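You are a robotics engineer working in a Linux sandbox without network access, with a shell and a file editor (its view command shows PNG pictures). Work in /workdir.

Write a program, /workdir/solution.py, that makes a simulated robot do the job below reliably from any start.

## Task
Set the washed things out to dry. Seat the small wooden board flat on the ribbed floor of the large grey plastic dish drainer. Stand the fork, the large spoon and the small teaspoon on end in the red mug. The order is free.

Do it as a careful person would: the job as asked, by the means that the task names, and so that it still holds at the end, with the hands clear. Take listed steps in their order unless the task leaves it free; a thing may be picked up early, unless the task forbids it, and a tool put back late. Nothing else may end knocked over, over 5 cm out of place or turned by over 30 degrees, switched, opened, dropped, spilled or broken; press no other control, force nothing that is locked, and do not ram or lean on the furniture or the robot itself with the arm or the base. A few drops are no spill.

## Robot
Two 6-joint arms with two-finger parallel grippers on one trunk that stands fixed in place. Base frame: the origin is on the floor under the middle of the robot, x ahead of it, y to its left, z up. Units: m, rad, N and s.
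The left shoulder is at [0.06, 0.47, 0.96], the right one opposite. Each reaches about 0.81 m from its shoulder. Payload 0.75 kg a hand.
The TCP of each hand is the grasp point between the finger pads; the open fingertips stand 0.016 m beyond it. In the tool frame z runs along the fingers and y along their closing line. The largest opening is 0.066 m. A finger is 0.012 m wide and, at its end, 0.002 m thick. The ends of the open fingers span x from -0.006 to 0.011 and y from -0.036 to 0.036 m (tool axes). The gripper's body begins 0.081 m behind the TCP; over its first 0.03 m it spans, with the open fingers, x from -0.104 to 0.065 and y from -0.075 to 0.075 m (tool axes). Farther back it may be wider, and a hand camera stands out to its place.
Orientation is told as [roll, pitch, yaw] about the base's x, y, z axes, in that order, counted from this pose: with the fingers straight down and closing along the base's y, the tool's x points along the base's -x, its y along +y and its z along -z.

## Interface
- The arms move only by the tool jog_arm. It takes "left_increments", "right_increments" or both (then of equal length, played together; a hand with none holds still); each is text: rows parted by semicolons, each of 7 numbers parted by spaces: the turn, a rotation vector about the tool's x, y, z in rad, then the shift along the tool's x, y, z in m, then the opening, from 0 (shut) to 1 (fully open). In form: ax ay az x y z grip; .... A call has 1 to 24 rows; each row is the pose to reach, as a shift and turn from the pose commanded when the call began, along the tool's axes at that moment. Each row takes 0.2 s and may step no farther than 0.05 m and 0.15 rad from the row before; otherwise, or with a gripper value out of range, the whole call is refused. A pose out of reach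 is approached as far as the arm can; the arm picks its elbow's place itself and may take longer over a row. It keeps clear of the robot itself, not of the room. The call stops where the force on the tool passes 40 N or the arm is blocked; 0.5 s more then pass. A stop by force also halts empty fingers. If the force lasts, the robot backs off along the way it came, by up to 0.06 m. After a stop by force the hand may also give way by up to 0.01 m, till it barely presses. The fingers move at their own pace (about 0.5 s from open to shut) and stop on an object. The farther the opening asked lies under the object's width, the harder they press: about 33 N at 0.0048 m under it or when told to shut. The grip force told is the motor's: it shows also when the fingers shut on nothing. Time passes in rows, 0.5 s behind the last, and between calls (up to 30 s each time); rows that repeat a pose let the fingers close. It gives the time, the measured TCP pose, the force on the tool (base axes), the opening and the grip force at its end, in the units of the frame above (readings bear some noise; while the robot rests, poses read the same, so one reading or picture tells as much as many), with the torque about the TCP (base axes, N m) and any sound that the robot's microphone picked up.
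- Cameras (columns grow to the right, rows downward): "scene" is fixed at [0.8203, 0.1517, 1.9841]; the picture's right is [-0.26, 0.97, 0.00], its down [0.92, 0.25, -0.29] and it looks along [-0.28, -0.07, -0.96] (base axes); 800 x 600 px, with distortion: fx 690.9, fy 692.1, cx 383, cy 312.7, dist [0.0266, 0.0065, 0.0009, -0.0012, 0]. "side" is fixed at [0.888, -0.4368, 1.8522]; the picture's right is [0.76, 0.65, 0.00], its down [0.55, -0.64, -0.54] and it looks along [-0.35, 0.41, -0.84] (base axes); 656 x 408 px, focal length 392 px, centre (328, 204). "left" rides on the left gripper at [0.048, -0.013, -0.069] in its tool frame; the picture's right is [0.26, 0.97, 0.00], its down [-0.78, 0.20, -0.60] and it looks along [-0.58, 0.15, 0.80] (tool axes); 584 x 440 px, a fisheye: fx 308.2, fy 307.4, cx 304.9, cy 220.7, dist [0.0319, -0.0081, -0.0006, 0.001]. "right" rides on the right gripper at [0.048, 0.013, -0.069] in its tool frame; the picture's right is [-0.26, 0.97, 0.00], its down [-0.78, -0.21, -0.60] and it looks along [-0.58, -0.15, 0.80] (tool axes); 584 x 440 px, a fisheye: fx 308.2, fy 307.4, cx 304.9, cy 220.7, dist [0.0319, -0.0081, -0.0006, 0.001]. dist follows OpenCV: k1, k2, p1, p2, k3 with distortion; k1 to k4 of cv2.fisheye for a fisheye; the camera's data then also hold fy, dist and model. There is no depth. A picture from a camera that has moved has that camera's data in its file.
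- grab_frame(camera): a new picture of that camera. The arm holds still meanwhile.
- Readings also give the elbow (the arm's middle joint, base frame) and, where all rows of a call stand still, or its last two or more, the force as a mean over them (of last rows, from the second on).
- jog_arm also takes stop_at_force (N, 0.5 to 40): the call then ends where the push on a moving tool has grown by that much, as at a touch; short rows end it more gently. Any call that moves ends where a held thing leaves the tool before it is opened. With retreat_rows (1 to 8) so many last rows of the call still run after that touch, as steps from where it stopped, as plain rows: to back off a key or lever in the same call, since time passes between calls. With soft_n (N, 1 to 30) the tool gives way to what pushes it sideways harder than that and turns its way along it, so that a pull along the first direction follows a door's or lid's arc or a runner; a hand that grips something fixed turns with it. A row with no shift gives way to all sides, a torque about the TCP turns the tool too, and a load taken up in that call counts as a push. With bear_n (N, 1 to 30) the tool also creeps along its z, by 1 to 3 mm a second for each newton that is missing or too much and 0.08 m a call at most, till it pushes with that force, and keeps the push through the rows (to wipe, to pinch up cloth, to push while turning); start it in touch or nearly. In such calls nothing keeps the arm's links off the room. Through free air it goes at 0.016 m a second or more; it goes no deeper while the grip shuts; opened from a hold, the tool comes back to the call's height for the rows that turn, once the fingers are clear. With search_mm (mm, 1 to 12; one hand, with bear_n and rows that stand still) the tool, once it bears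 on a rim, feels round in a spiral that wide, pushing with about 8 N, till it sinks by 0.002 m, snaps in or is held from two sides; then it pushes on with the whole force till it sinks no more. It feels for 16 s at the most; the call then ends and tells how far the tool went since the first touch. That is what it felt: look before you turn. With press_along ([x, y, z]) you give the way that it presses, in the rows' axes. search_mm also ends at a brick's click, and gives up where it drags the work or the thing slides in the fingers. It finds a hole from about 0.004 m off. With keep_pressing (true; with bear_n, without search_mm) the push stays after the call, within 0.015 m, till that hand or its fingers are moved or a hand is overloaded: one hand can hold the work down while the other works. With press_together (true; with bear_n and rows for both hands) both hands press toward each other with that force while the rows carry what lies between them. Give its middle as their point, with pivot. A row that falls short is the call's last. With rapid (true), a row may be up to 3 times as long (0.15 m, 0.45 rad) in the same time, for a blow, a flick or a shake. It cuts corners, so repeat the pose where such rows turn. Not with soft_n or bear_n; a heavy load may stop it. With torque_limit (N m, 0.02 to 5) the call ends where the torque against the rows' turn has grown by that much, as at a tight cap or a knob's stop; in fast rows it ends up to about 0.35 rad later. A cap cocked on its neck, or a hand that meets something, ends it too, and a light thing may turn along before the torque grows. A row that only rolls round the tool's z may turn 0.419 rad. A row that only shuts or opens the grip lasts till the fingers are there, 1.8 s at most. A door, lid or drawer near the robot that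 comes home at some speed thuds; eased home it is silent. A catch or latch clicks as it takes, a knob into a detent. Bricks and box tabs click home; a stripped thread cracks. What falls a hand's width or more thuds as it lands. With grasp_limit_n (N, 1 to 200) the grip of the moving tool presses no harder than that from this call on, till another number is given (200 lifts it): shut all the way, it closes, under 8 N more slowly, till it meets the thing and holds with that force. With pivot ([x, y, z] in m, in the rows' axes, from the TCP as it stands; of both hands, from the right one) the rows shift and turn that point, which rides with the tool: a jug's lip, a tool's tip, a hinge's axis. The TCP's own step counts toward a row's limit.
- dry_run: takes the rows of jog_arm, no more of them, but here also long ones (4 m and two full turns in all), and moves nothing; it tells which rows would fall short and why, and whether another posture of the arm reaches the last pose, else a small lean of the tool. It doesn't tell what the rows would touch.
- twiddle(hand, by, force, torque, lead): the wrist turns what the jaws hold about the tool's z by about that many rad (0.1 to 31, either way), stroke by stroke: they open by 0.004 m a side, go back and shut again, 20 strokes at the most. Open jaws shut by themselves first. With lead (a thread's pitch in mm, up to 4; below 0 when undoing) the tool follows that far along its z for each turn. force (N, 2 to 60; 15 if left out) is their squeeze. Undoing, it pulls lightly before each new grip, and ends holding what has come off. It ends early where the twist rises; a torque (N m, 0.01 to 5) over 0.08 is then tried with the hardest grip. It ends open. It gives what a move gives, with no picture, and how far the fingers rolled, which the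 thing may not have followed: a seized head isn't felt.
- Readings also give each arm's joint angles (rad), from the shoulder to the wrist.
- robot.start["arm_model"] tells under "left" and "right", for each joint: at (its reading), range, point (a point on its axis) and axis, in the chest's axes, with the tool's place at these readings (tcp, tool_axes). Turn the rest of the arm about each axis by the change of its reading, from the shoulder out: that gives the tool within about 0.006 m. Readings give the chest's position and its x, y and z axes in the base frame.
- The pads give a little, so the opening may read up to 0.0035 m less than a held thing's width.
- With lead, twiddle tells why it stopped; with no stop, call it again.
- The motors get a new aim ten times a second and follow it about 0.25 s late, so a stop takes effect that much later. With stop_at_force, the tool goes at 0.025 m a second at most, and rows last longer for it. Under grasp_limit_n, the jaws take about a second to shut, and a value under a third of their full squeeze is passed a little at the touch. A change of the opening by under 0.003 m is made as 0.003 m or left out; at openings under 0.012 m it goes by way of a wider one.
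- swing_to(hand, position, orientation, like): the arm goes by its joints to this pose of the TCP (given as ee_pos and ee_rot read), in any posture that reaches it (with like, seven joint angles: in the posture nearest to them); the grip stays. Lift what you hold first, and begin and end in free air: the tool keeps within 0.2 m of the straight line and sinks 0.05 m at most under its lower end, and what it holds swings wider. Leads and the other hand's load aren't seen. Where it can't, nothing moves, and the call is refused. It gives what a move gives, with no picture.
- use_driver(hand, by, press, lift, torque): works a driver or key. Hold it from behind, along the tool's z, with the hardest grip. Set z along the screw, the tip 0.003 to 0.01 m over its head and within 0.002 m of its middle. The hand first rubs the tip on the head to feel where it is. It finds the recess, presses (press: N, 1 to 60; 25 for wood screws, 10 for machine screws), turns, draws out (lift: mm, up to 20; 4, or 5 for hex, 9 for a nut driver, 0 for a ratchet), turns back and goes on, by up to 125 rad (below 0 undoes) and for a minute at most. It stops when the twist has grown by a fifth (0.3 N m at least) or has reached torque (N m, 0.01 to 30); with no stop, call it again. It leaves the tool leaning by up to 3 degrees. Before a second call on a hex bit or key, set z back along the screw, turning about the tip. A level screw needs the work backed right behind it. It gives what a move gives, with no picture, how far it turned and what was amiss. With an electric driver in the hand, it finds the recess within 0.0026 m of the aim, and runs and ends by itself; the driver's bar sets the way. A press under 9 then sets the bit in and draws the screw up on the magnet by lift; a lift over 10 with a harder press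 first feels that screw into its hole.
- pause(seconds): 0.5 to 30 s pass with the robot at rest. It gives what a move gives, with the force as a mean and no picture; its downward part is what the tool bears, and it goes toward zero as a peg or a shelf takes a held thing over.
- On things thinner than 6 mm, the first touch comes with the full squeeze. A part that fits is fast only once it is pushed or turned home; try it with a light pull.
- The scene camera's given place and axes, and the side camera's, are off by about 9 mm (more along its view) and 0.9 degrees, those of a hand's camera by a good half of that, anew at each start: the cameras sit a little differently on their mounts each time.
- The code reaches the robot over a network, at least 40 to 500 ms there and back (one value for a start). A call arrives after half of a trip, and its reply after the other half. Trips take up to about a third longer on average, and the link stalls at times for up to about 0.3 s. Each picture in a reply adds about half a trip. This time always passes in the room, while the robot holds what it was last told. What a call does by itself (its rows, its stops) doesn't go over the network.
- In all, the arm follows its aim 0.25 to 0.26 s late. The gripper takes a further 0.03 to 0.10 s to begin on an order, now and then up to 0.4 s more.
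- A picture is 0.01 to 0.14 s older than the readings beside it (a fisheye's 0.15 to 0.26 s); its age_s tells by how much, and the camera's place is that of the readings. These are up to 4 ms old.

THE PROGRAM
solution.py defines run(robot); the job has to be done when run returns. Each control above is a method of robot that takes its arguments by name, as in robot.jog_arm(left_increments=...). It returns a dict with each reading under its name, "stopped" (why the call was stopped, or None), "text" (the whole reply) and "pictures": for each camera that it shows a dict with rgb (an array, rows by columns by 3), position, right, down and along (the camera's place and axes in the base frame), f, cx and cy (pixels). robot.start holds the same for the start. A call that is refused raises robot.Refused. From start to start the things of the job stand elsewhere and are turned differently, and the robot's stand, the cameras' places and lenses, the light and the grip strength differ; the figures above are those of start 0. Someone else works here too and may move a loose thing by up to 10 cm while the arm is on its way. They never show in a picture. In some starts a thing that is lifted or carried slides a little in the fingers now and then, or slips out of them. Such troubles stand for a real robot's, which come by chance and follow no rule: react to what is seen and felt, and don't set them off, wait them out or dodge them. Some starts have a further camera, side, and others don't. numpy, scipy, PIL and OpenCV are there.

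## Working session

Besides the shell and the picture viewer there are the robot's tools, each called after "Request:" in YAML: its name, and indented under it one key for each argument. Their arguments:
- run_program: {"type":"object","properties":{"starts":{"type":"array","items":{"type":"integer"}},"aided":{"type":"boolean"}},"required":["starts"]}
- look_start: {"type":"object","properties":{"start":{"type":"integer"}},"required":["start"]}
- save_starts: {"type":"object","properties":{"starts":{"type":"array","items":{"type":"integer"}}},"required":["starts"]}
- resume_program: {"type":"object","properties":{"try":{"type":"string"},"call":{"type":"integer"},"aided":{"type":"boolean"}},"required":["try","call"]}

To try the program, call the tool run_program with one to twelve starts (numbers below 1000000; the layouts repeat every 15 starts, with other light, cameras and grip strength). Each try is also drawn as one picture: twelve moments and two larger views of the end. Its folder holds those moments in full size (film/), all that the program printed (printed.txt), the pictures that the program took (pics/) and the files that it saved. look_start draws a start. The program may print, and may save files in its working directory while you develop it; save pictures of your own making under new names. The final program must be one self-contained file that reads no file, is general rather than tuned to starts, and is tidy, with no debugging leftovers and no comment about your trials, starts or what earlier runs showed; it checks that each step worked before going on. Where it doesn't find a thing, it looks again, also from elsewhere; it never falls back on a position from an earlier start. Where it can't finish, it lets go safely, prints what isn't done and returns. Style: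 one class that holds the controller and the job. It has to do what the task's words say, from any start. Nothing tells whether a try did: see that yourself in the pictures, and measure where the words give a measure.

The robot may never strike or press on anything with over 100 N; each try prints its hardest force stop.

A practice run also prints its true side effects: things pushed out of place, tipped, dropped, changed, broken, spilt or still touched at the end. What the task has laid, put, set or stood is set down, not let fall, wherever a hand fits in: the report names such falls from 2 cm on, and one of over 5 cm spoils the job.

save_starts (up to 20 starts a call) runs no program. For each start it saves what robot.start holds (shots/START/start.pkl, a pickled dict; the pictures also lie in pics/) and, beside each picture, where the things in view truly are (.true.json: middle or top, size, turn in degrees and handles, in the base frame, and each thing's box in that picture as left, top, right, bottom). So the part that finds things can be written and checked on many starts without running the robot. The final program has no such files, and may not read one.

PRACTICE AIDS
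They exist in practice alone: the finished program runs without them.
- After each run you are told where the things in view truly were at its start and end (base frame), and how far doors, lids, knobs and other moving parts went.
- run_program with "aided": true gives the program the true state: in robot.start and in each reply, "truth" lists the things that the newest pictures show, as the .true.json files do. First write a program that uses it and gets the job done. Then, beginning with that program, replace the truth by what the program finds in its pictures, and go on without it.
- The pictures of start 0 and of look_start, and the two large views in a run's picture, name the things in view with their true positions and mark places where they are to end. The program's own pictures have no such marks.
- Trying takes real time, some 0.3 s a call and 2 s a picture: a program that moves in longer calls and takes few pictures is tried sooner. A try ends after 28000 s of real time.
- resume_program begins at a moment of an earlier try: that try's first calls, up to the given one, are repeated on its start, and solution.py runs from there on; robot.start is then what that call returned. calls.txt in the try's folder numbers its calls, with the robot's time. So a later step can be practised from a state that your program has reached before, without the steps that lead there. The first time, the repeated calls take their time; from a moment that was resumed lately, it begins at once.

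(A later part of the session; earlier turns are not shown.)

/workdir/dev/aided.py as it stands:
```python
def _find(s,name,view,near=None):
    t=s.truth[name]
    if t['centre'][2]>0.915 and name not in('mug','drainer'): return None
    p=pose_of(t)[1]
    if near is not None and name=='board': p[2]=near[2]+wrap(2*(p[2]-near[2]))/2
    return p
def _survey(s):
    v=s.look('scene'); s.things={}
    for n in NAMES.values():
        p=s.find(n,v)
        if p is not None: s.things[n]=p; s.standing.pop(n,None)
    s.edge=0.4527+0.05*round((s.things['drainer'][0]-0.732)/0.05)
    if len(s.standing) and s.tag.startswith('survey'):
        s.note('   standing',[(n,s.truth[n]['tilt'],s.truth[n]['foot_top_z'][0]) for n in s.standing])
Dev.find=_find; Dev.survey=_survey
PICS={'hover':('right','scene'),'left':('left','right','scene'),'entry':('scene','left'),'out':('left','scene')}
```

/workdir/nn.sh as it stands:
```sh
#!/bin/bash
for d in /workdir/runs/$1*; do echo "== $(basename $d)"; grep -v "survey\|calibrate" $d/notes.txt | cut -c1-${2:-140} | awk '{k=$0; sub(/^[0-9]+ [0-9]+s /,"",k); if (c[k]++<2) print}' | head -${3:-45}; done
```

```bash
cd /workdir; ./nn.sh 021 130 50
```

```text
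== 021_start16
36 62s draw board (0.0, 0.0, 0.46, 0.0, 0.038)
54 90s pinch  (-0.024, 0.0, 1.571, 0.0, 0.026, 0.009)
64 108s lay 
64 108s   laying [0.    0.01  0.8   0.3   0.008 0.005]
67 113s    board entry [0.682, 0.314, 1.07] 46 1.018 dev [-3.  2. -1.] -12.3
70 118s    board down [0.713, 0.312, 0.973] 46 0.921 dev [-3.  3. -2.] 6.8
73 123s    board low [0.733, 0.316, 0.924] 0 0.92  -7.1
77 129s    board out [0.733, 0.316, 0.924] 0 0.92  -5.7
80 134s take large spoon (1.0, 0.117, 0.6, 0.0, 0.0, 1.0, 0.017)
89 149s stand 
89 149s   insertion [-0.2    0.12   0.015  1.     0.029  0.777]
96 159s    large spoon hover [0.537, -0.189, 1.095] 85 1.003 dev [-10.   3.  -0.] low 1.010 tilt 83 5.2
104 171s    large spoon lowered [0.541, -0.188, 0.998] 85 0.905 dev [-10.   3.  -1.] low 0.913 tilt 84 8.1
109 176s    large spoon left [0.551, -0.185, 0.996] 76 0.905  0.1
113 184s    standing [('large spoon', 76, 0.905)]
114 187s take teaspoon (1.0, 0.117, -0.1, 0.0, 0.0, 0.0, 0.028)
121 198s stand 
121 198s   insertion [-1.2    0.12  -0.015  0.     0.01   2.091]
122 200s STOP stopped in row 5 (right hand): the held thing left the tool; the commanded pose is now the measured one
122 200s Trying anew: stopped in row 5 (right hand): the held thing left the tool; the commanded pose is now the measured one
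127 209s    standing [('large spoon', 76, 0.905)]
127 209s take teaspoon (1.0, 0.117, -0.3, 0.0, 0.0, 0.0, 0.019)
129 217s Trying anew: the teaspoon has moved
131 220s take teaspoon (1.0, 0.117, -0.5, 3.142, -0.12, 0.0, 0.03)
138 232s put_down 
148 253s take teaspoon (1.0, 0.117, 0.2, 0.0, 0.0, 0.0, 0.03)
155 263s   insertion [-0.4    0.12  -0.005  0.     0.019  1.142]
160 270s    teaspoon hover [0.514, -0.196, 1.07] 83 1.002 dev [-7.  3. -4.] low 1.008 tilt 83 -2.3
168 281s    teaspoon lowered [0.519, -0.195, 0.973] 84 0.905 dev [-6.  3. -5.] low 0.910 tilt 84 7.0
173 286s    teaspoon left [0.535, -0.192, 0.97] 71 0.905  -2.4
177 293s    standing [('large spoon', 75, 0.905), ('teaspoon', 71, 0.905)]
178 297s take fork (1.0, 0.117, 0.2, 0.0, 0.0, 0.0, 0.03)
185 306s   insertion [ 0.4   -0.12  -0.015  0.     0.017  0.936]
191 315s    fork hover [0.505, -0.215, 1.1] 97 1.003 dev [-5. -0. -6.] low 1.008 tilt 83 -0.6
199 327s    fork lowered [0.502, -0.218, 1.002] 98 0.905 dev [-6. -1. -6.] low 0.910 tilt 83 6.8
204 331s    fork left [0.532, -0.169, 0.992] 60 0.905  -4.7
209 340s    standing [('large spoon', 75, 0.905), ('teaspoon', 72, 0.905), ('fork', 60, 0.905)]
209 340s END cpu 24 [ 0.541  0.63  -1.047 -0.389 -0.058  2.63 ] [-0.164  0.723 -1.044  2.181  2.419  0.01 ]
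== 021_start17
37 60s draw board (1.0, 0.0, 0.38, 0.0, 0.024)
55 87s pinch  (-0.012, -0.17, 1.571, 1.0, 0.026, 0.008)
66 108s lay 
66 108s   laying [0.    0.01  0.8   0.3   0.028 0.009]
69 112s    board entry [0.684, 0.321, 1.067] 46 1.015 dev [ 2. -3.  4.] -2.2
74 118s    board down [0.715, 0.318, 0.97] 45 0.92 dev [ 2. -2.  4.] 6.2
77 125s    board low [0.729, 0.317, 0.924] 0 0.92  -7.4
81 130s    board out [0.729, 0.317, 0.924] 0 0.92  -10.4
83 132s take teaspoon (1.0, 0.117, -0.4, 3.142, 0.0, 0.0, 0.021)
89 141s Trying anew: the fingers missed the teaspoon
94 148s take teaspoon (1.0, 0.117, -0.5, 0.0, -0.12, 0.0, 0.02)
100 157s Trying anew: the fingers missed the teaspoon
105 166s take teaspoon (1.0, 0.117, -0.4, 3.142, -0.12, 0.0, 0.018)
112 177s put_down 
121 197s take fork (1.0, 0.117, 0.2, 0.0, 0.0, 0.0, 0.03)
128 207s stand 
128 207s   insertion [0.4   0.12  0.015 0.    0.021 0.779]
135 215s    fork hover [0.521, -0.187, 1.094] 85 0.997 dev [-10.  -5.   8.] low 1.009 tilt 83 -6.1
143 226s    fork lowered [0.524, -0.183, 1.003] 85 0.905 dev [-11.  -5.   6.] low 0.919 tilt 84 11.1
148 230s    fork left [0.491, -0.233, 0.988] 124 0.905  -1.6
152 238s    standing [('fork', 124, 0.905)]
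153 243s take teaspoon (1.0, 0.117, 0.2, 0.0, 0.0, 0.0, 0.03)
160 253s stand 
160 253s   insertion [-0.4    0.12  -0.01   0.     0.016  1.292]
166 260s    teaspoon hover [0.501, -0.202, 1.089] 83 1.021 dev [12. -8. -4.] low 1.009 tilt 83 0.9
174 271s    teaspoon lowered [0.514, -0.201, 0.986] 95 0.918 dev [12. -9.  3.] low 0.909 tilt 83 6.2
179 276s    teaspoon left [0.496, -0.211, 0.967] 120 0.905  -2.9
183 282s    standing [('fork', 119, 0.905), ('teaspoon', 121, 0.905)]
183 282s END cpu 28 [-0.262  0.556 -0.724 -2.108  2.193  3.01 ] [ 0.326  0.872 -1.223 -2.626 -0.051  2.565]
== 021_start18
37 58s draw board (0.0, 0.0, 0.54, 0.0, 0.028)
52 81s pinch  (-0.036, 0.0, 1.571, 0.0, 0.026, 0.008)
64 98s lay 
64 98s   laying [0.2   0.01  0.8   0.15  0.028 0.012]
67 103s    board entry [0.682, 0.311, 1.068] 46 1.022 dev [-2.  2. -1.] -8.3
72 109s    board down [0.712, 0.312, 0.966] 46 0.92 dev [-2.  2. -2.] 2.2
75 113s    board low [0.729, 0.32, 0.924] 0 0.92  -4.3
79 118s    board out [0.729, 0.32, 0.924] 0 0.92  -8.3
81 120s take large spoon (1.0, 0.165, 0.8, 0.0, 0.0, 0.0, 0.015)
87 129s Trying anew: the large spoon has moved
93 139s take teaspoon (1.0, 0.117, 0.0, 0.0, 0.0, 0.0, 0.019)
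102 150s stand 
102 150s   insertion [0.2   0.24  0.005 0.    0.014 1.388]
108 159s    teaspoon hover [0.499, -0.176, 1.076] 76 1.01 dev [ 1.  2. -2.] low 1.009 tilt 76 -3.4
116 169s    teaspoon lowered [0.503, -0.172, 0.974] 76 0.908 dev [ 0.  1. -2.] low 0.908 tilt 76 7.4
121 173s    teaspoon left [0.505, -0.168, 0.971] 73 0.905  -3.6
125 180s    standing [('teaspoon', 73, 0.905)]
126 187s take fork (1.0, 0.117, 0.1, 0.0, 0.0, 0.0, 0.03)
133 196s stand 
133 196s   insertion [ 0.2    0.12  -0.01   0.     0.018  1.277]
138 202s    fork hover [0.484, -0.19, 1.106] 83 1.009 dev [-3.  2. -2.] low 1.011 tilt 83 -0.7
146 212s    fork lowered [0.488, -0.185, 1.004] 83 0.907 dev [-5.  1. -3.] low 0.911 tilt 83 6.8
151 216s    fork left [0.505, -0.169, 0.992] 61 0.905  -3.3
155 223s    standing [('teaspoon', 63, 0.905), ('fork', 61, 0.905)]
155 223s END cpu 29 [-1.776  0.187 -0.652  3.97   2.023 -0.09 ] [ 0.841  0.621 -0.799 -2.115  1.402  2.628]
== 021_start20
36 70s draw board (1.0, 0.0, 0.46, 0.0, 0.038)
53 100s pinch  (0.0, 0.0, 1.571, 0.0, 0.023, 0.006)
63 119s lay 
63 119s   laying [0.    0.02  0.68  0.15  0.028 0.003]
66 124s    board entry [0.698, 0.216, 1.055] 39 1.009 dev [2. 3. 4.] 6.3
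71 132s    board down [0.728, 0.216, 0.965] 39 0.92 dev [2. 2. 5.] 3.1
74 137s    board low [0.734, 0.217, 0.942] 15 0.92  -5.5
78 143s    board out [0.726, 0.217, 0.924] 0 0.92  -8.1
81 150s take teaspoon (1.0, 0.117, 0.2, 0.0, 0.0, 0.0, 0.03)
89 164s stand 
89 164s   insertion [-0.4    0.12   0.015  0.     0.021  0.922]
96 173s    teaspoon hover [0.518, -0.313, 1.073] 83 1.006 dev [-5.  2.  6.] low 1.012 tilt 83 -3.9
104 187s    teaspoon lowered [0.522, -0.314, 0.973] 83 0.905 dev [-5.  2.  6.] low 0.912 tilt 83 7.6
109 193s    teaspoon left [0.522, -0.315, 0.972] 83 0.905  -2.5
113 202s    standing [('teaspoon', 83, 0.905)]
114 206s take large spoon (0.0, 0.117, 0.2, 0.0, 0.0, 0.0, 0.016)
122 219s stand 
122 219s   insertion [-0.4    0.12   0.     0.     0.018  1.243]
128 230s    large spoon hover [0.509, -0.312, 1.112] 84 1.02 dev [12.  1.  4.] low 1.010 tilt 83 6.7
136 244s    large spoon lowered [0.514, -0.313, 1.01] 84 0.918 dev [12.  2.  4.] low 0.908 tilt 83 6.5
141 249s    large spoon left [0.514, -0.31, 0.987] 59 0.904  -0.8
145 259s    standing [('teaspoon', 61, 0.905), ('large spoon', 59, 0.904)]
146 263s take fork (0.0, 0.117, 0.4, 0.0, 0.0, 0.0, 0.03)
148 265s Trying anew: the fork has moved
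151 270s    standing [('teaspoon', 61, 0.905), ('large spoon', 59, 0.904)]
152 274s take fork (0.0, 0.117, 0.7, 0.0, -0.12, 0.0, 0.03)
159 286s   insertion [-0.4   -0.12  -0.015  0.     0.026  0.837]
165 296s    fork hover [0.479, -0.309, 1.107] 97 1.009 dev [ 5. -1.  3.] low 1.007 tilt 83 -8.3
173 310s    fork lowered [0.47, -0.308, 1.008] 88 0.91 dev [ 2. -1.  0.] low 0.910 tilt 83 7.3
178 314s    fork left [0.51, -0.317, 0.995] 63 0.906  -8.7
183 324s    standing [('teaspoon', 63, 0.905), ('large spoon', 61, 0.904), ('fork', 63, 0.906)]
183 324s END cpu 18 [ 0.734 -0.169  0.426 -0.914  1.493 -0.916] [-0.585 -1.752  2.125  1.389  0.908 -2.38 ]
== 021_start29
36 56s draw board (0.0, 0.0, 0.46, 0.0, 0.033)
51 78s pinch  (0.0, 0.0, 1.571, 0.0, 0.026, 0.011)
62 94s lay 
62 94s   laying [0.    0.02  0.68  0.15  0.028 0.003]
65 100s    board entry [0.738, 0.368, 1.06] 39 1.015 dev [ 4. -6. -3.] -8.7
70 106s    board down [0.767, 0.367, 0.966] 39 0.92 dev [ 4. -5. -4.] 3.8
73 110s    board low [0.77, 0.368, 0.942] 16 0.92  -5.3
77 114s    board out [0.765, 0.37, 0.924] 0 0.92  -8.1
80 119s take teaspoon (1.0, 0.117, 0.4, 0.0, 0.0, 1.0, 0.014)
87 131s stand 
87 131s   insertion [-0.2    0.12   0.015  1.     0.028  0.609]
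93 138s    teaspoon hover [0.656, -0.181, 1.071] 83 1.003 dev [-6. -8.  4.] low 1.011 tilt 83 0.9
101 149s    teaspoon lowered [0.659, -0.181, 0.973] 83 0.905 dev [-5. -8.  3.] low 0.912 tilt 83 7.9
106 152s    teaspoon left [0.66, -0.18, 0.972] 81 0.905  -0.8
110 160s    standing [('teaspoon', 81, 0.905)]
111 162s take large spoon (0.0, 0.117, 0.7, 0.0, 0.0, 1.0, 0.03)
117 171s Trying anew: the fingers missed the large spoon
123 182s    standing [('teaspoon', 81, 0.905)]
124 184s take large spoon (0.0, 0.117, 0.6, 0.0, 0.0, 1.0, 0.03)
130 193s Trying anew: the fingers missed the large spoon
137 206s take large spoon (0.0, 0.117, 0.6, 0.0, 0.0, 0.0, 0.03)
151 225s take large spoon (0.0, 0.117, 0.6, 0.0, 0.0, 0.0, 0.03)
158 234s stand 
158 234s   insertion [ 0.2    0.12  -0.005  0.     0.016  1.027]
166 245s    large spoon hover [0.641, -0.185, 1.099] 82 1.007 dev [ 4. -5.  3.] low 1.006 tilt 83 2.7
174 255s    large spoon lowered [0.644, -0.182, 1.004] 83 0.912 dev [ 4. -6.  3.] low 0.911 tilt 83 5.9
179 259s    large spoon left [0.656, -0.181, 0.986] 59 0.903  2.6
183 265s    standing [('teaspoon', 61, 0.905), ('large spoon', 59, 0.903)]
184 268s take fork (1.0, 0.117, 0.2, 0.0, 0.0, 0.0, 0.03)
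191 277s   insertion [-0.6   -0.12  -0.015  0.     0.021  0.876]
197 285s    fork hover [0.617, -0.181, 1.114] 97 1.017 dev [ 8. -8. -3.] low 1.009 tilt 83 0.8
205 295s    fork lowered [0.611, -0.181, 1.011] 97 0.913 dev [ 9. -9. -4.] low 0.905 tilt 83 3.1
210 299s    fork left [0.653, -0.199, 0.995] 65 0.905  -4.7
215 306s    standing [('teaspoon', 66, 0.905), ('large spoon', 66, 0.901), ('fork', 65, 0.905)]
215 306s END cpu 18 [-2.286 -0.171 -0.226  3.371  2.37  -0.341] [-0.844  0.286 -0.405  0.147 -2.258 -3.465]
```

```bash
cd /workdir; wc -l src/*.py dev/*.py; cat build.sh; cat nn.sh; cat src/a_head.py
```

```text
  334 src/a_head.py
  115 src/b_motion.py
  124 src/c_calib.py
  341 src/e_plan.py
  273 src/f_job.py
   16 dev/aided.py
   36 dev/base.py
   42 dev/cam.py
   24 dev/exp.py
   23 dev/fit1.py
   37 dev/fit2.py
   21 dev/getobs.py
   28 dev/kin.py
   55 dev/logged.py
   81 dev/mot.py
   32 dev/off.py
   55 dev/reg.py
   18 dev/tools_m.py
   21 dev/truecam.py
 1676 total
#!/bin/bash
cd /workdir
case $1 in
 final) cat src/[a-z]_*.py > solution.py;;
 dev) cat src/[a-z]_*.py dev/logged.py > solution.py;;
 aided) cat src/[a-z]_*.py dev/logged.py dev/aided.py > solution.py;;
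esac
python -c "import ast;ast.parse(open('solution.py').read())"
#!/bin/bash
for d in /workdir/runs/$1*; do echo "== $(basename $d)"; grep -v "survey\|calibrate" $d/notes.txt | cut -c1-${2:-140} | awk '{k=$0; sub(/^[0-9]+ [0-9]+s /,"",k); if (c[k]++<2) print}' | head -${3:-45}; done
"""Stands the cutlery in the red mug and lays the small board in the dish drainer.

Both arms are first calibrated against the scene camera by the counter's grain. Things are found by their
outlines, and every pose is planned against a model of the gripper and of what stands on the counter.
"""
from itertools import product
from types import SimpleNamespace as Record

import cv2
import numpy as np
from scipy.optimize import least_squares, minimize
from scipy.spatial.transform import Rotation

# The arms. Joints: waist, shoulder, elbow, forearm roll, wrist pitch, wrist roll.
HANDS = ("right", "left")
SHOULDER = {"right": np.array([0.06, -0.47, 0.96]), "left": np.array([0.06, 0.47, 0.96])}
JOINT_SIGN = {"right": np.ones(6), "left": np.array([-1.0, 1, 1, -1, 1, -1])}
UPPER_ARM, FOREARM, WRIST_TO_TCP = np.array([0.06, 0.0, 0.3]), 0.3, 0.2
TOOL_ON_WRIST = np.array([[0.0, 0, 1], [0, 1, 0], [-1, 0, 0]])
FINGERS_DOWN = np.diag([-1.0, 1, -1])
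JOINT_MIN = np.array([-3.05, -1.81, 0.035, -3.05, -1.83, -3.05])
JOINT_MAX = np.array([3.05, 1.22, 3.10, 3.05, 2.19, 3.05])
ELBOW_MIN = 0.7  # stretched farther, the joints' friction reads as a force over the limit
LAG_RISING = np.array([-0.002, 0.008, -0.003, -0.004, -0.002, -0.006])  # reading less command, as a joint rises
LAG_FALLING = np.array([0.002, 0.042, 0.012, 0.004, 0.008, 0.006])

# The gripper, in tool axes. Finger sections: z, least x, most x, thickness. Body boxes: two corners.
HALF_OPENING = 0.033
GRASP_OPENING, RELEASE_OPENING, PINCH_OPENING = 0.5, 0.4, 0.6
FINGERTIP = np.array([0.003, 0.0, 0.016])
CAMERA_PLACE = np.array([0.048, 0.0, -0.069])
FINGER_SECTIONS = np.array([[16, -4, 11, 3], [0, -9, 13, 9], [-20, -18, 20, 18], [-40, -28, 28, 27],
                            [-60, -32, 32, 35], [-80, -32, 32, 35]]) / 1000
BODY_BOXES = np.array([[[-36, -75, -105], [33, 75, -80]], [[33, -22, -105], [66, 28, -72]],
                       [[-38, -25, -230], [25, 25, -105]], [[-115, -35, -148], [-38, 35, -103]]]) / 1000

# The things. Cutlery: distances from the handle's end, and the half widths there.
COUNTER_Z = 0.9
CUTLERY = {
    "teaspoon": ([0, .094, .098, .105, .115, .125, .132, .135], [.0065, .003, .007, .012, .014, .012, .007, .002]),
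    "large spoon": ([0, .129, .134, .143, .157, .171, .181, .185], [.0075, .003, .009, .016, .019, .016, .009, .002]),
    "fork": ([0, .137, .143, .150, .162, .195], [.0075, .003, .007, .012, .012, .011]),
}
MUG_RADIUS, MUG_INNER, MUG_FLOOR, MUG_RIM = 0.04, 0.036, 0.905, 0.992
BOARD_HALF, BOARD_THICKNESS = np.array([0.0675, 0.06]), 0.008
DRAINER_HALF, DRAINER_RIM, DRAINER_FLOOR = np.array([0.191, 0.149]), 0.99, 0.92
RIBS_OFFSET, RIBS_HALF = -0.03, np.array([0.125, 0.1])  # the ribbed floor, along and across the drainer
BOARD_INSET = 0.028  # how far inside the counter's edge the board's middle stays
PRESS_TILT = 0.62  # tilted farther, the fingertips lose their hold on what they draw
BOARD_LIFT = np.array([0.06, 0.0, 0.13])
EXTENT = {"mug": (0.08, MUG_RIM), "drainer": (0.25, DRAINER_RIM)}  # radius and top of the tall things
FAR = 0.045  # gaps wider than this don't count

# Poses with a view of bare counter: heading and distance from the shoulder, height, tilt, roll and lean.
CALIBRATION_POSES = {
    "right": [(.6, .5, 1.06, .4, 0, -.4), (0, .45, 1.1, 0, -1.2, .4), (.1, .45, 1.1, 1, 0, .4), (.3, .5, 1.1, 1, .4, -.4),
              (.6, .55, 1.1, 1, 1.2, -.4), (.5, .65, 1.1, 1, 2, .4), (.1, .5, 1.08, .2, 2.8, .4)],
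    "left": [(-.9, .6, 1.06, .6, -.4, .4), (-.9, .45, 1.1, 1, -2.4, .4), (-.5, .55, 1.08, .4, 0, -.4),
             (-.7, .5, 1.1, 1, .4, .4), (-.5, .6, 1.1, 1, .8, -.4), (-.6, .6, 1.1, 1, 2, -.4), (-.5, .5, 1.1, .2, 2.4, -.4)],
}

UP = np.array([0.0, 0.0, 1.0])


def about(axis, angle):
    """Rotation matrices about the x, y or z axis (0, 1, 2)."""
    i, j = (axis + 1) % 3, (axis + 2) % 3
    matrix = np.zeros(np.shape(angle) + (3, 3))
    matrix[..., axis, axis] = 1
    matrix[..., i, i] = matrix[..., j, j] = np.cos(angle)
    matrix[..., j, i] = np.sin(angle)
    matrix[..., i, j] = -np.sin(angle)
    return matrix


def turn(vector):
    return Rotation.from_rotvec(vector).as_matrix()


def turn_between(axes, goal):
    """The rotation vector, in the first axes, that leads to the second."""
    return Rotation.from_matrix(axes.T @ goal).as_rotvec()


def wrap(angle):
    return (angle + np.pi) % (2 * np.pi) - np.pi


def along(heading):
    return np.stack([np.cos(heading), np.sin(heading), np.zeros(np.shape(heading))], -1)


def norm(vectors):
    return np.linalg.norm(vectors, axis=-1)


def apply(axes, vectors):
    return np.einsum("...ij,...j->...i", axes, vectors)


def placed(position, axes, points):
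    """Points that ride with one pose or with many, in the base frame."""
    return position[..., None, :] + points @ np.swapaxes(axes, -1, -2)


def grid(*values):
    """All combinations of the values, one flat array for each argument."""
    return [a.ravel() for a in np.meshgrid(*values, indexing="ij")]


def tool_axes(heading, tilt, roll=0.0, lean=0.0):
    """Fingers down, tilted forward along the heading, leaned sideways and rolled about themselves."""
    return about(2, heading) @ about(1, -tilt) @ about(0, lean) @ FINGERS_DOWN @ about(2, roll)


def euler(axes):
    matrix = axes @ FINGERS_DOWN
    yaw = np.arctan2(matrix[1, 0], matrix[0, 0])
    rest = about(2, -yaw) @ matrix
    return [float(np.arctan2(-rest[1, 2], rest[1, 1])), float(np.arctan2(-rest[2, 0], rest[0, 0])), float(yaw)]


def elbow_of(hand, q):
    return SHOULDER[hand] + about(2, q[..., 0]) @ about(1, q[..., 1]) @ UPPER_ARM


def forward(hand, q):
    """Position and axes of the TCP at these joint angles."""
    forearm = about(2, q[..., 0]) @ about(1, q[..., 1] + q[..., 2] - np.pi / 2)
    axes = forearm @ about(0, q[..., 3]) @ about(1, q[..., 4]) @ about(0, q[..., 5]) @ TOOL_ON_WRIST
    return elbow_of(hand, q) + forearm[..., 0] * FOREARM + axes[..., 2] * WRIST_TO_TCP, axes


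def inverse(hand, position, axes, flip):
    """Joint angles for TCP poses, with the wrist bent up where flip is set; nan where out of reach."""
    wrist = position - axes[..., 2] * WRIST_TO_TCP - SHOULDER[hand]
    upper, slant, span = norm(UPPER_ARM), np.arctan2(UPPER_ARM[0], UPPER_ARM[2]), norm(wrist)
    with np.errstate(invalid="ignore"):
        at_shoulder = np.arccos((upper ** 2 + span ** 2 - FOREARM ** 2) / (2 * upper * span))
        at_elbow = np.arccos((upper ** 2 + FOREARM ** 2 - span ** 2) / (2 * upper * FOREARM))
    waist = np.arctan2(wrist[..., 1], wrist[..., 0])
    shoulder = np.arctan2(norm(wrist[..., :2]), wrist[..., 2]) - at_shoulder - slant
    elbow = np.pi - at_elbow + slant
    rest = about(1, np.pi / 2 - shoulder - elbow) @ about(2, -waist) @ axes @ TOOL_ON_WRIST.T
    sign = np.where(flip, -1.0, 1.0)
    return np.stack([waist, shoulder, elbow, np.arctan2(sign * rest[..., 1, 0], -sign * rest[..., 2, 0]),
                     sign * np.arccos(np.clip(rest[..., 0, 0], -1, 1)),
                     np.arctan2(sign * rest[..., 0, 1], sign * rest[..., 0, 2])], -1)


def nearest(hand, position, axes, like):
    """The joint angles for one pose that lie nearest to the given ones."""
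    both = [inverse(hand, position, axes, flip) for flip in (False, True)]
    return min(both, key=lambda q: np.abs(q - like).sum())


def comfortable(q, margin=0.15):
    """Whether the arm can work in these postures."""
    return np.all((q > JOINT_MIN + margin) & (q < JOINT_MAX - margin), -1) & (q[..., 2] > ELBOW_MIN)


def smooth(q, then):
    """Whether the arm can work in both postures and go from one to the other without turning its wrist over."""
    return comfortable(q) & comfortable(then) & (np.abs(q - then).max(-1) < 0.9)


def effort(q, then):
    """The cost of carrying a thing from one posture to another; straightening the wrist on the way counts extra."""
    return 0.08 * np.abs(q - then).sum(-1) + 0.4 * (q[..., 4] * then[..., 4] < 0)


def paced(hand, q, goal):
    """Postures from one to another, each about a row's length after the one before."""
    positions, axes = forward(hand, np.linspace(q, goal, 21))
    turns = [norm(turn_between(a, b)) for a, b in zip(axes, axes[1:])]
    rows = 20 * max(norm(np.diff(positions, axis=0)).max() / 0.035, max(turns) / 0.12, np.abs(goal - q).max() / 3)
    return np.linspace(q, goal, int(rows) + 2)[1:]


def bearing(hand, point):
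    return np.arctan2(point[1] - SHOULDER[hand][1], point[0] - SHOULDER[hand][0])


def hovering(axes):
    """The way from a pose on the counter to where the hand hovers before it."""
    return 0.02 * UP - 0.035 * axes[..., 2]


def leaving(axes):
    """The way that the hand backs off what it has stood in the mug."""
    return 0.012 * UP - 0.05 * axes[..., 2]


def finger_points(opening):
    """Points on the edges of both fingers."""
    heights = np.array([16, 8, 0, -10, -20, -30, -40, -50, -60, -75]) / 1000
    low, high, thick = (np.interp(-heights, -FINGER_SECTIONS[:, 0], FINGER_SECTIONS[:, k]) for k in (1, 2, 3))
    edges = [(low, 0 * thick), (high, 0 * thick), (0.4 * low, thick), (0.4 * high, thick)]
    return np.concatenate([np.c_[x, side * (opening * HALF_OPENING + y), heights] for x, y in edges for side in (1, -1)])


def box_points(low, high, spacing):
    """Points on the faces of a box."""
    points = np.c_[tuple(grid(*[np.linspace(a, b, int((b - a) / spacing) + 2) for a, b in zip(low, high)]))]
    return points[np.any(np.isclose(points, low) | np.isclose(points, high), axis=1)]


BODY_POINTS = np.concatenate([box_points(low, high, 0.024) for low, high in BODY_BOXES])


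def box_distance(points, pose, half, top):
    """Signed distance to an upright box without a bottom; the pose is x, y and heading."""
    beyond = np.abs((points[..., :2] - pose[:2]) @ about(2, pose[2])[:2, :2]) - half
    return step_distance(step_distance(beyond[..., 0], beyond[..., 1]), points[..., 2] - top)


def rod_distance(points, start, end, radius):
    share = np.clip((points - start) @ (end - start) / np.sum((end - start) ** 2), 0, 1)
    return norm(points - start - share[..., None] * (end - start)) - radius


def arm_distance(points, hand, q):
    """Distance to an arm in one posture."""
    position, axes = forward(hand, q)
    tips, palm, wrist, plate, far_plate = placed(position, axes, np.array(
        [[0, 0, -0.02], [0, 0, -0.09], [0, 0, -WRIST_TO_TCP], [-0.04, 0, -0.125], [-0.09, 0, -0.125]]))
    rods = ((tips, palm, 0.055), (palm, (palm + wrist) / 2, 0.085), (palm, wrist, 0.05), (plate, far_plate, 0.045),
            (wrist, elbow_of(hand, q), 0.05))
    return np.min([rod_distance(points, *rod) for rod in rods], 0)


def other(hand):
    return HANDS[1 - HANDS.index(hand)]


def step_distance(beside, above):
    """Signed distance to a slab, from how far a point lies beside and above it."""
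    return np.hypot(np.maximum(beside, 0), np.maximum(above, 0)) + np.minimum(np.maximum(beside, above), 0)


def length_of(name):
    return CUTLERY[name][0][-1]


def ends_of(name, pose):
    """The handle's end and the head's tip of a lying piece of cutlery."""
    return np.r_[pose[:2], COUNTER_Z + 0.003] + np.outer([-0.5, 0.5], length_of(name) * along(pose[2]))


def skeleton(name, pose):
    """Three rods that stand for a lying piece of cutlery: its shaft and both edges of its head."""
    (stations, widths), (handle, tip) = CUTLERY[name], ends_of(name, pose)
    head, aside = np.array([handle + (stations[1] + 0.004) * along(pose[2]), tip]), max(widths) * along(pose[2] + np.pi / 2)
    return np.array([[handle, tip], head + aside, head - aside])


def rod_points(rods):
    return np.concatenate([np.linspace(start, end, int(norm(end - start) / 0.014) + 2) for start, end in rods])


def footprint(name, pose):
    """Points that mark the room which the board or a piece of cutlery takes on the counter."""
    if name == "board":
        points = box_points(np.r_[-BOARD_HALF, 0], np.r_[BOARD_HALF, 0], 0.02)
    else:
        stations = np.linspace(0, length_of(name), 16)
        points = np.concatenate([np.c_[stations - stations[-1] / 2, side * np.interp(stations, *CUTLERY[name]), 0 * stations]
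                                 for side in (1, -1)])
    return placed(np.r_[pose[:2], COUNTER_Z + 0.004], about(2, pose[2]), points)


def carried(position, axes, pose, new_pose):
    """A pose of the tool, moved along with a thing from one place on the counter to another."""
    change = about(2, new_pose[2] - pose[2])
    return (position - np.r_[pose[:2], 0]) @ change.T + np.r_[new_pose[:2], 0], change @ axes


def project(view, points):
    """Pixel columns and rows of points in the base frame."""
    x, y, z = np.moveaxis((points - view.position) @ view.axes, -1, 0)
    k = view.dist
    if view.fisheye:
        radius = np.hypot(x, y) + 1e-9
        angle = np.arctan2(radius, z)
        scale = angle * np.polyval([k[3], k[2], k[1], k[0], 1], np.minimum(angle, 1.4) ** 2) / radius
        flat = [x * scale, y * scale]
    else:
        a, b = (np.clip(v / np.maximum(z, 1e-3), -3, 3) for v in (x, y))
        square = a * a + b * b
        scale = np.polyval([k[4], k[1], k[0], 1], np.minimum(square, 1))
        flat = [a * scale + 2 * k[2] * a * b + k[3] * (square + 2 * a * a),
                b * scale + 2 * k[3] * a * b + k[2] * (square + 2 * b * b)]
    return (np.stack(flat, -1) * view.focal + view.centre).astype(np.float32)


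def top_view(view, image, box, height, step):
    """An image of the view redrawn on a level plane (rows along x, columns along y), and where it is seen."""
    x, y = np.meshgrid(np.arange(box[0], box[1], step), np.arange(box[2], box[3], step), indexing="ij")
    points = np.stack([x, y, np.full_like(x, height)], -1)
    pixels, distance = project(view, points), norm(points - view.position)
    pixel_size = distance / view.focal[0]
    drawn = cv2.remap(image, pixels, None, cv2.INTER_LINEAR)
    for ratio in (2, 4):
        fine = step > ratio * pixel_size
        if fine.any():
            drawn[fine] = cv2.remap(cv2.GaussianBlur(image, (0, 0), 0.6 * ratio), pixels, None, cv2.INTER_LINEAR)[fine]
    sharp = pixel_size * distance < 0.005 * (view.position[2] - height)
    return drawn, sharp & (cv2.remap(view.free, pixels, None, cv2.INTER_NEAREST) > 0)


def blur(image, seen, sigma):
    weight = seen.astype(np.float32)
    return cv2.GaussianBlur(image * weight, (0, 0), sigma) / (cv2.GaussianBlur(weight, (0, 0), sigma) + 1e-4)


def brightness(view):
    return np.log(view.rgb.mean(-1, dtype=np.float32) + 12)


def grain(view, box, step):
    """The counter's fine pattern as the view shows it from above."""
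    image, seen = top_view(view, brightness(view), box, COUNTER_Z, step)
    detail = blur(image, seen, 1) - blur(image, seen, 5)
    return (detail / np.sqrt(blur(detail ** 2, seen, 10) + 1e-4) * seen).astype(np.float32), seen


class Setback(Exception):
    """A step did not work; the job looks again and tries anew."""


class Refusal(Setback):
    """The robot refused a call and has not moved."""
```

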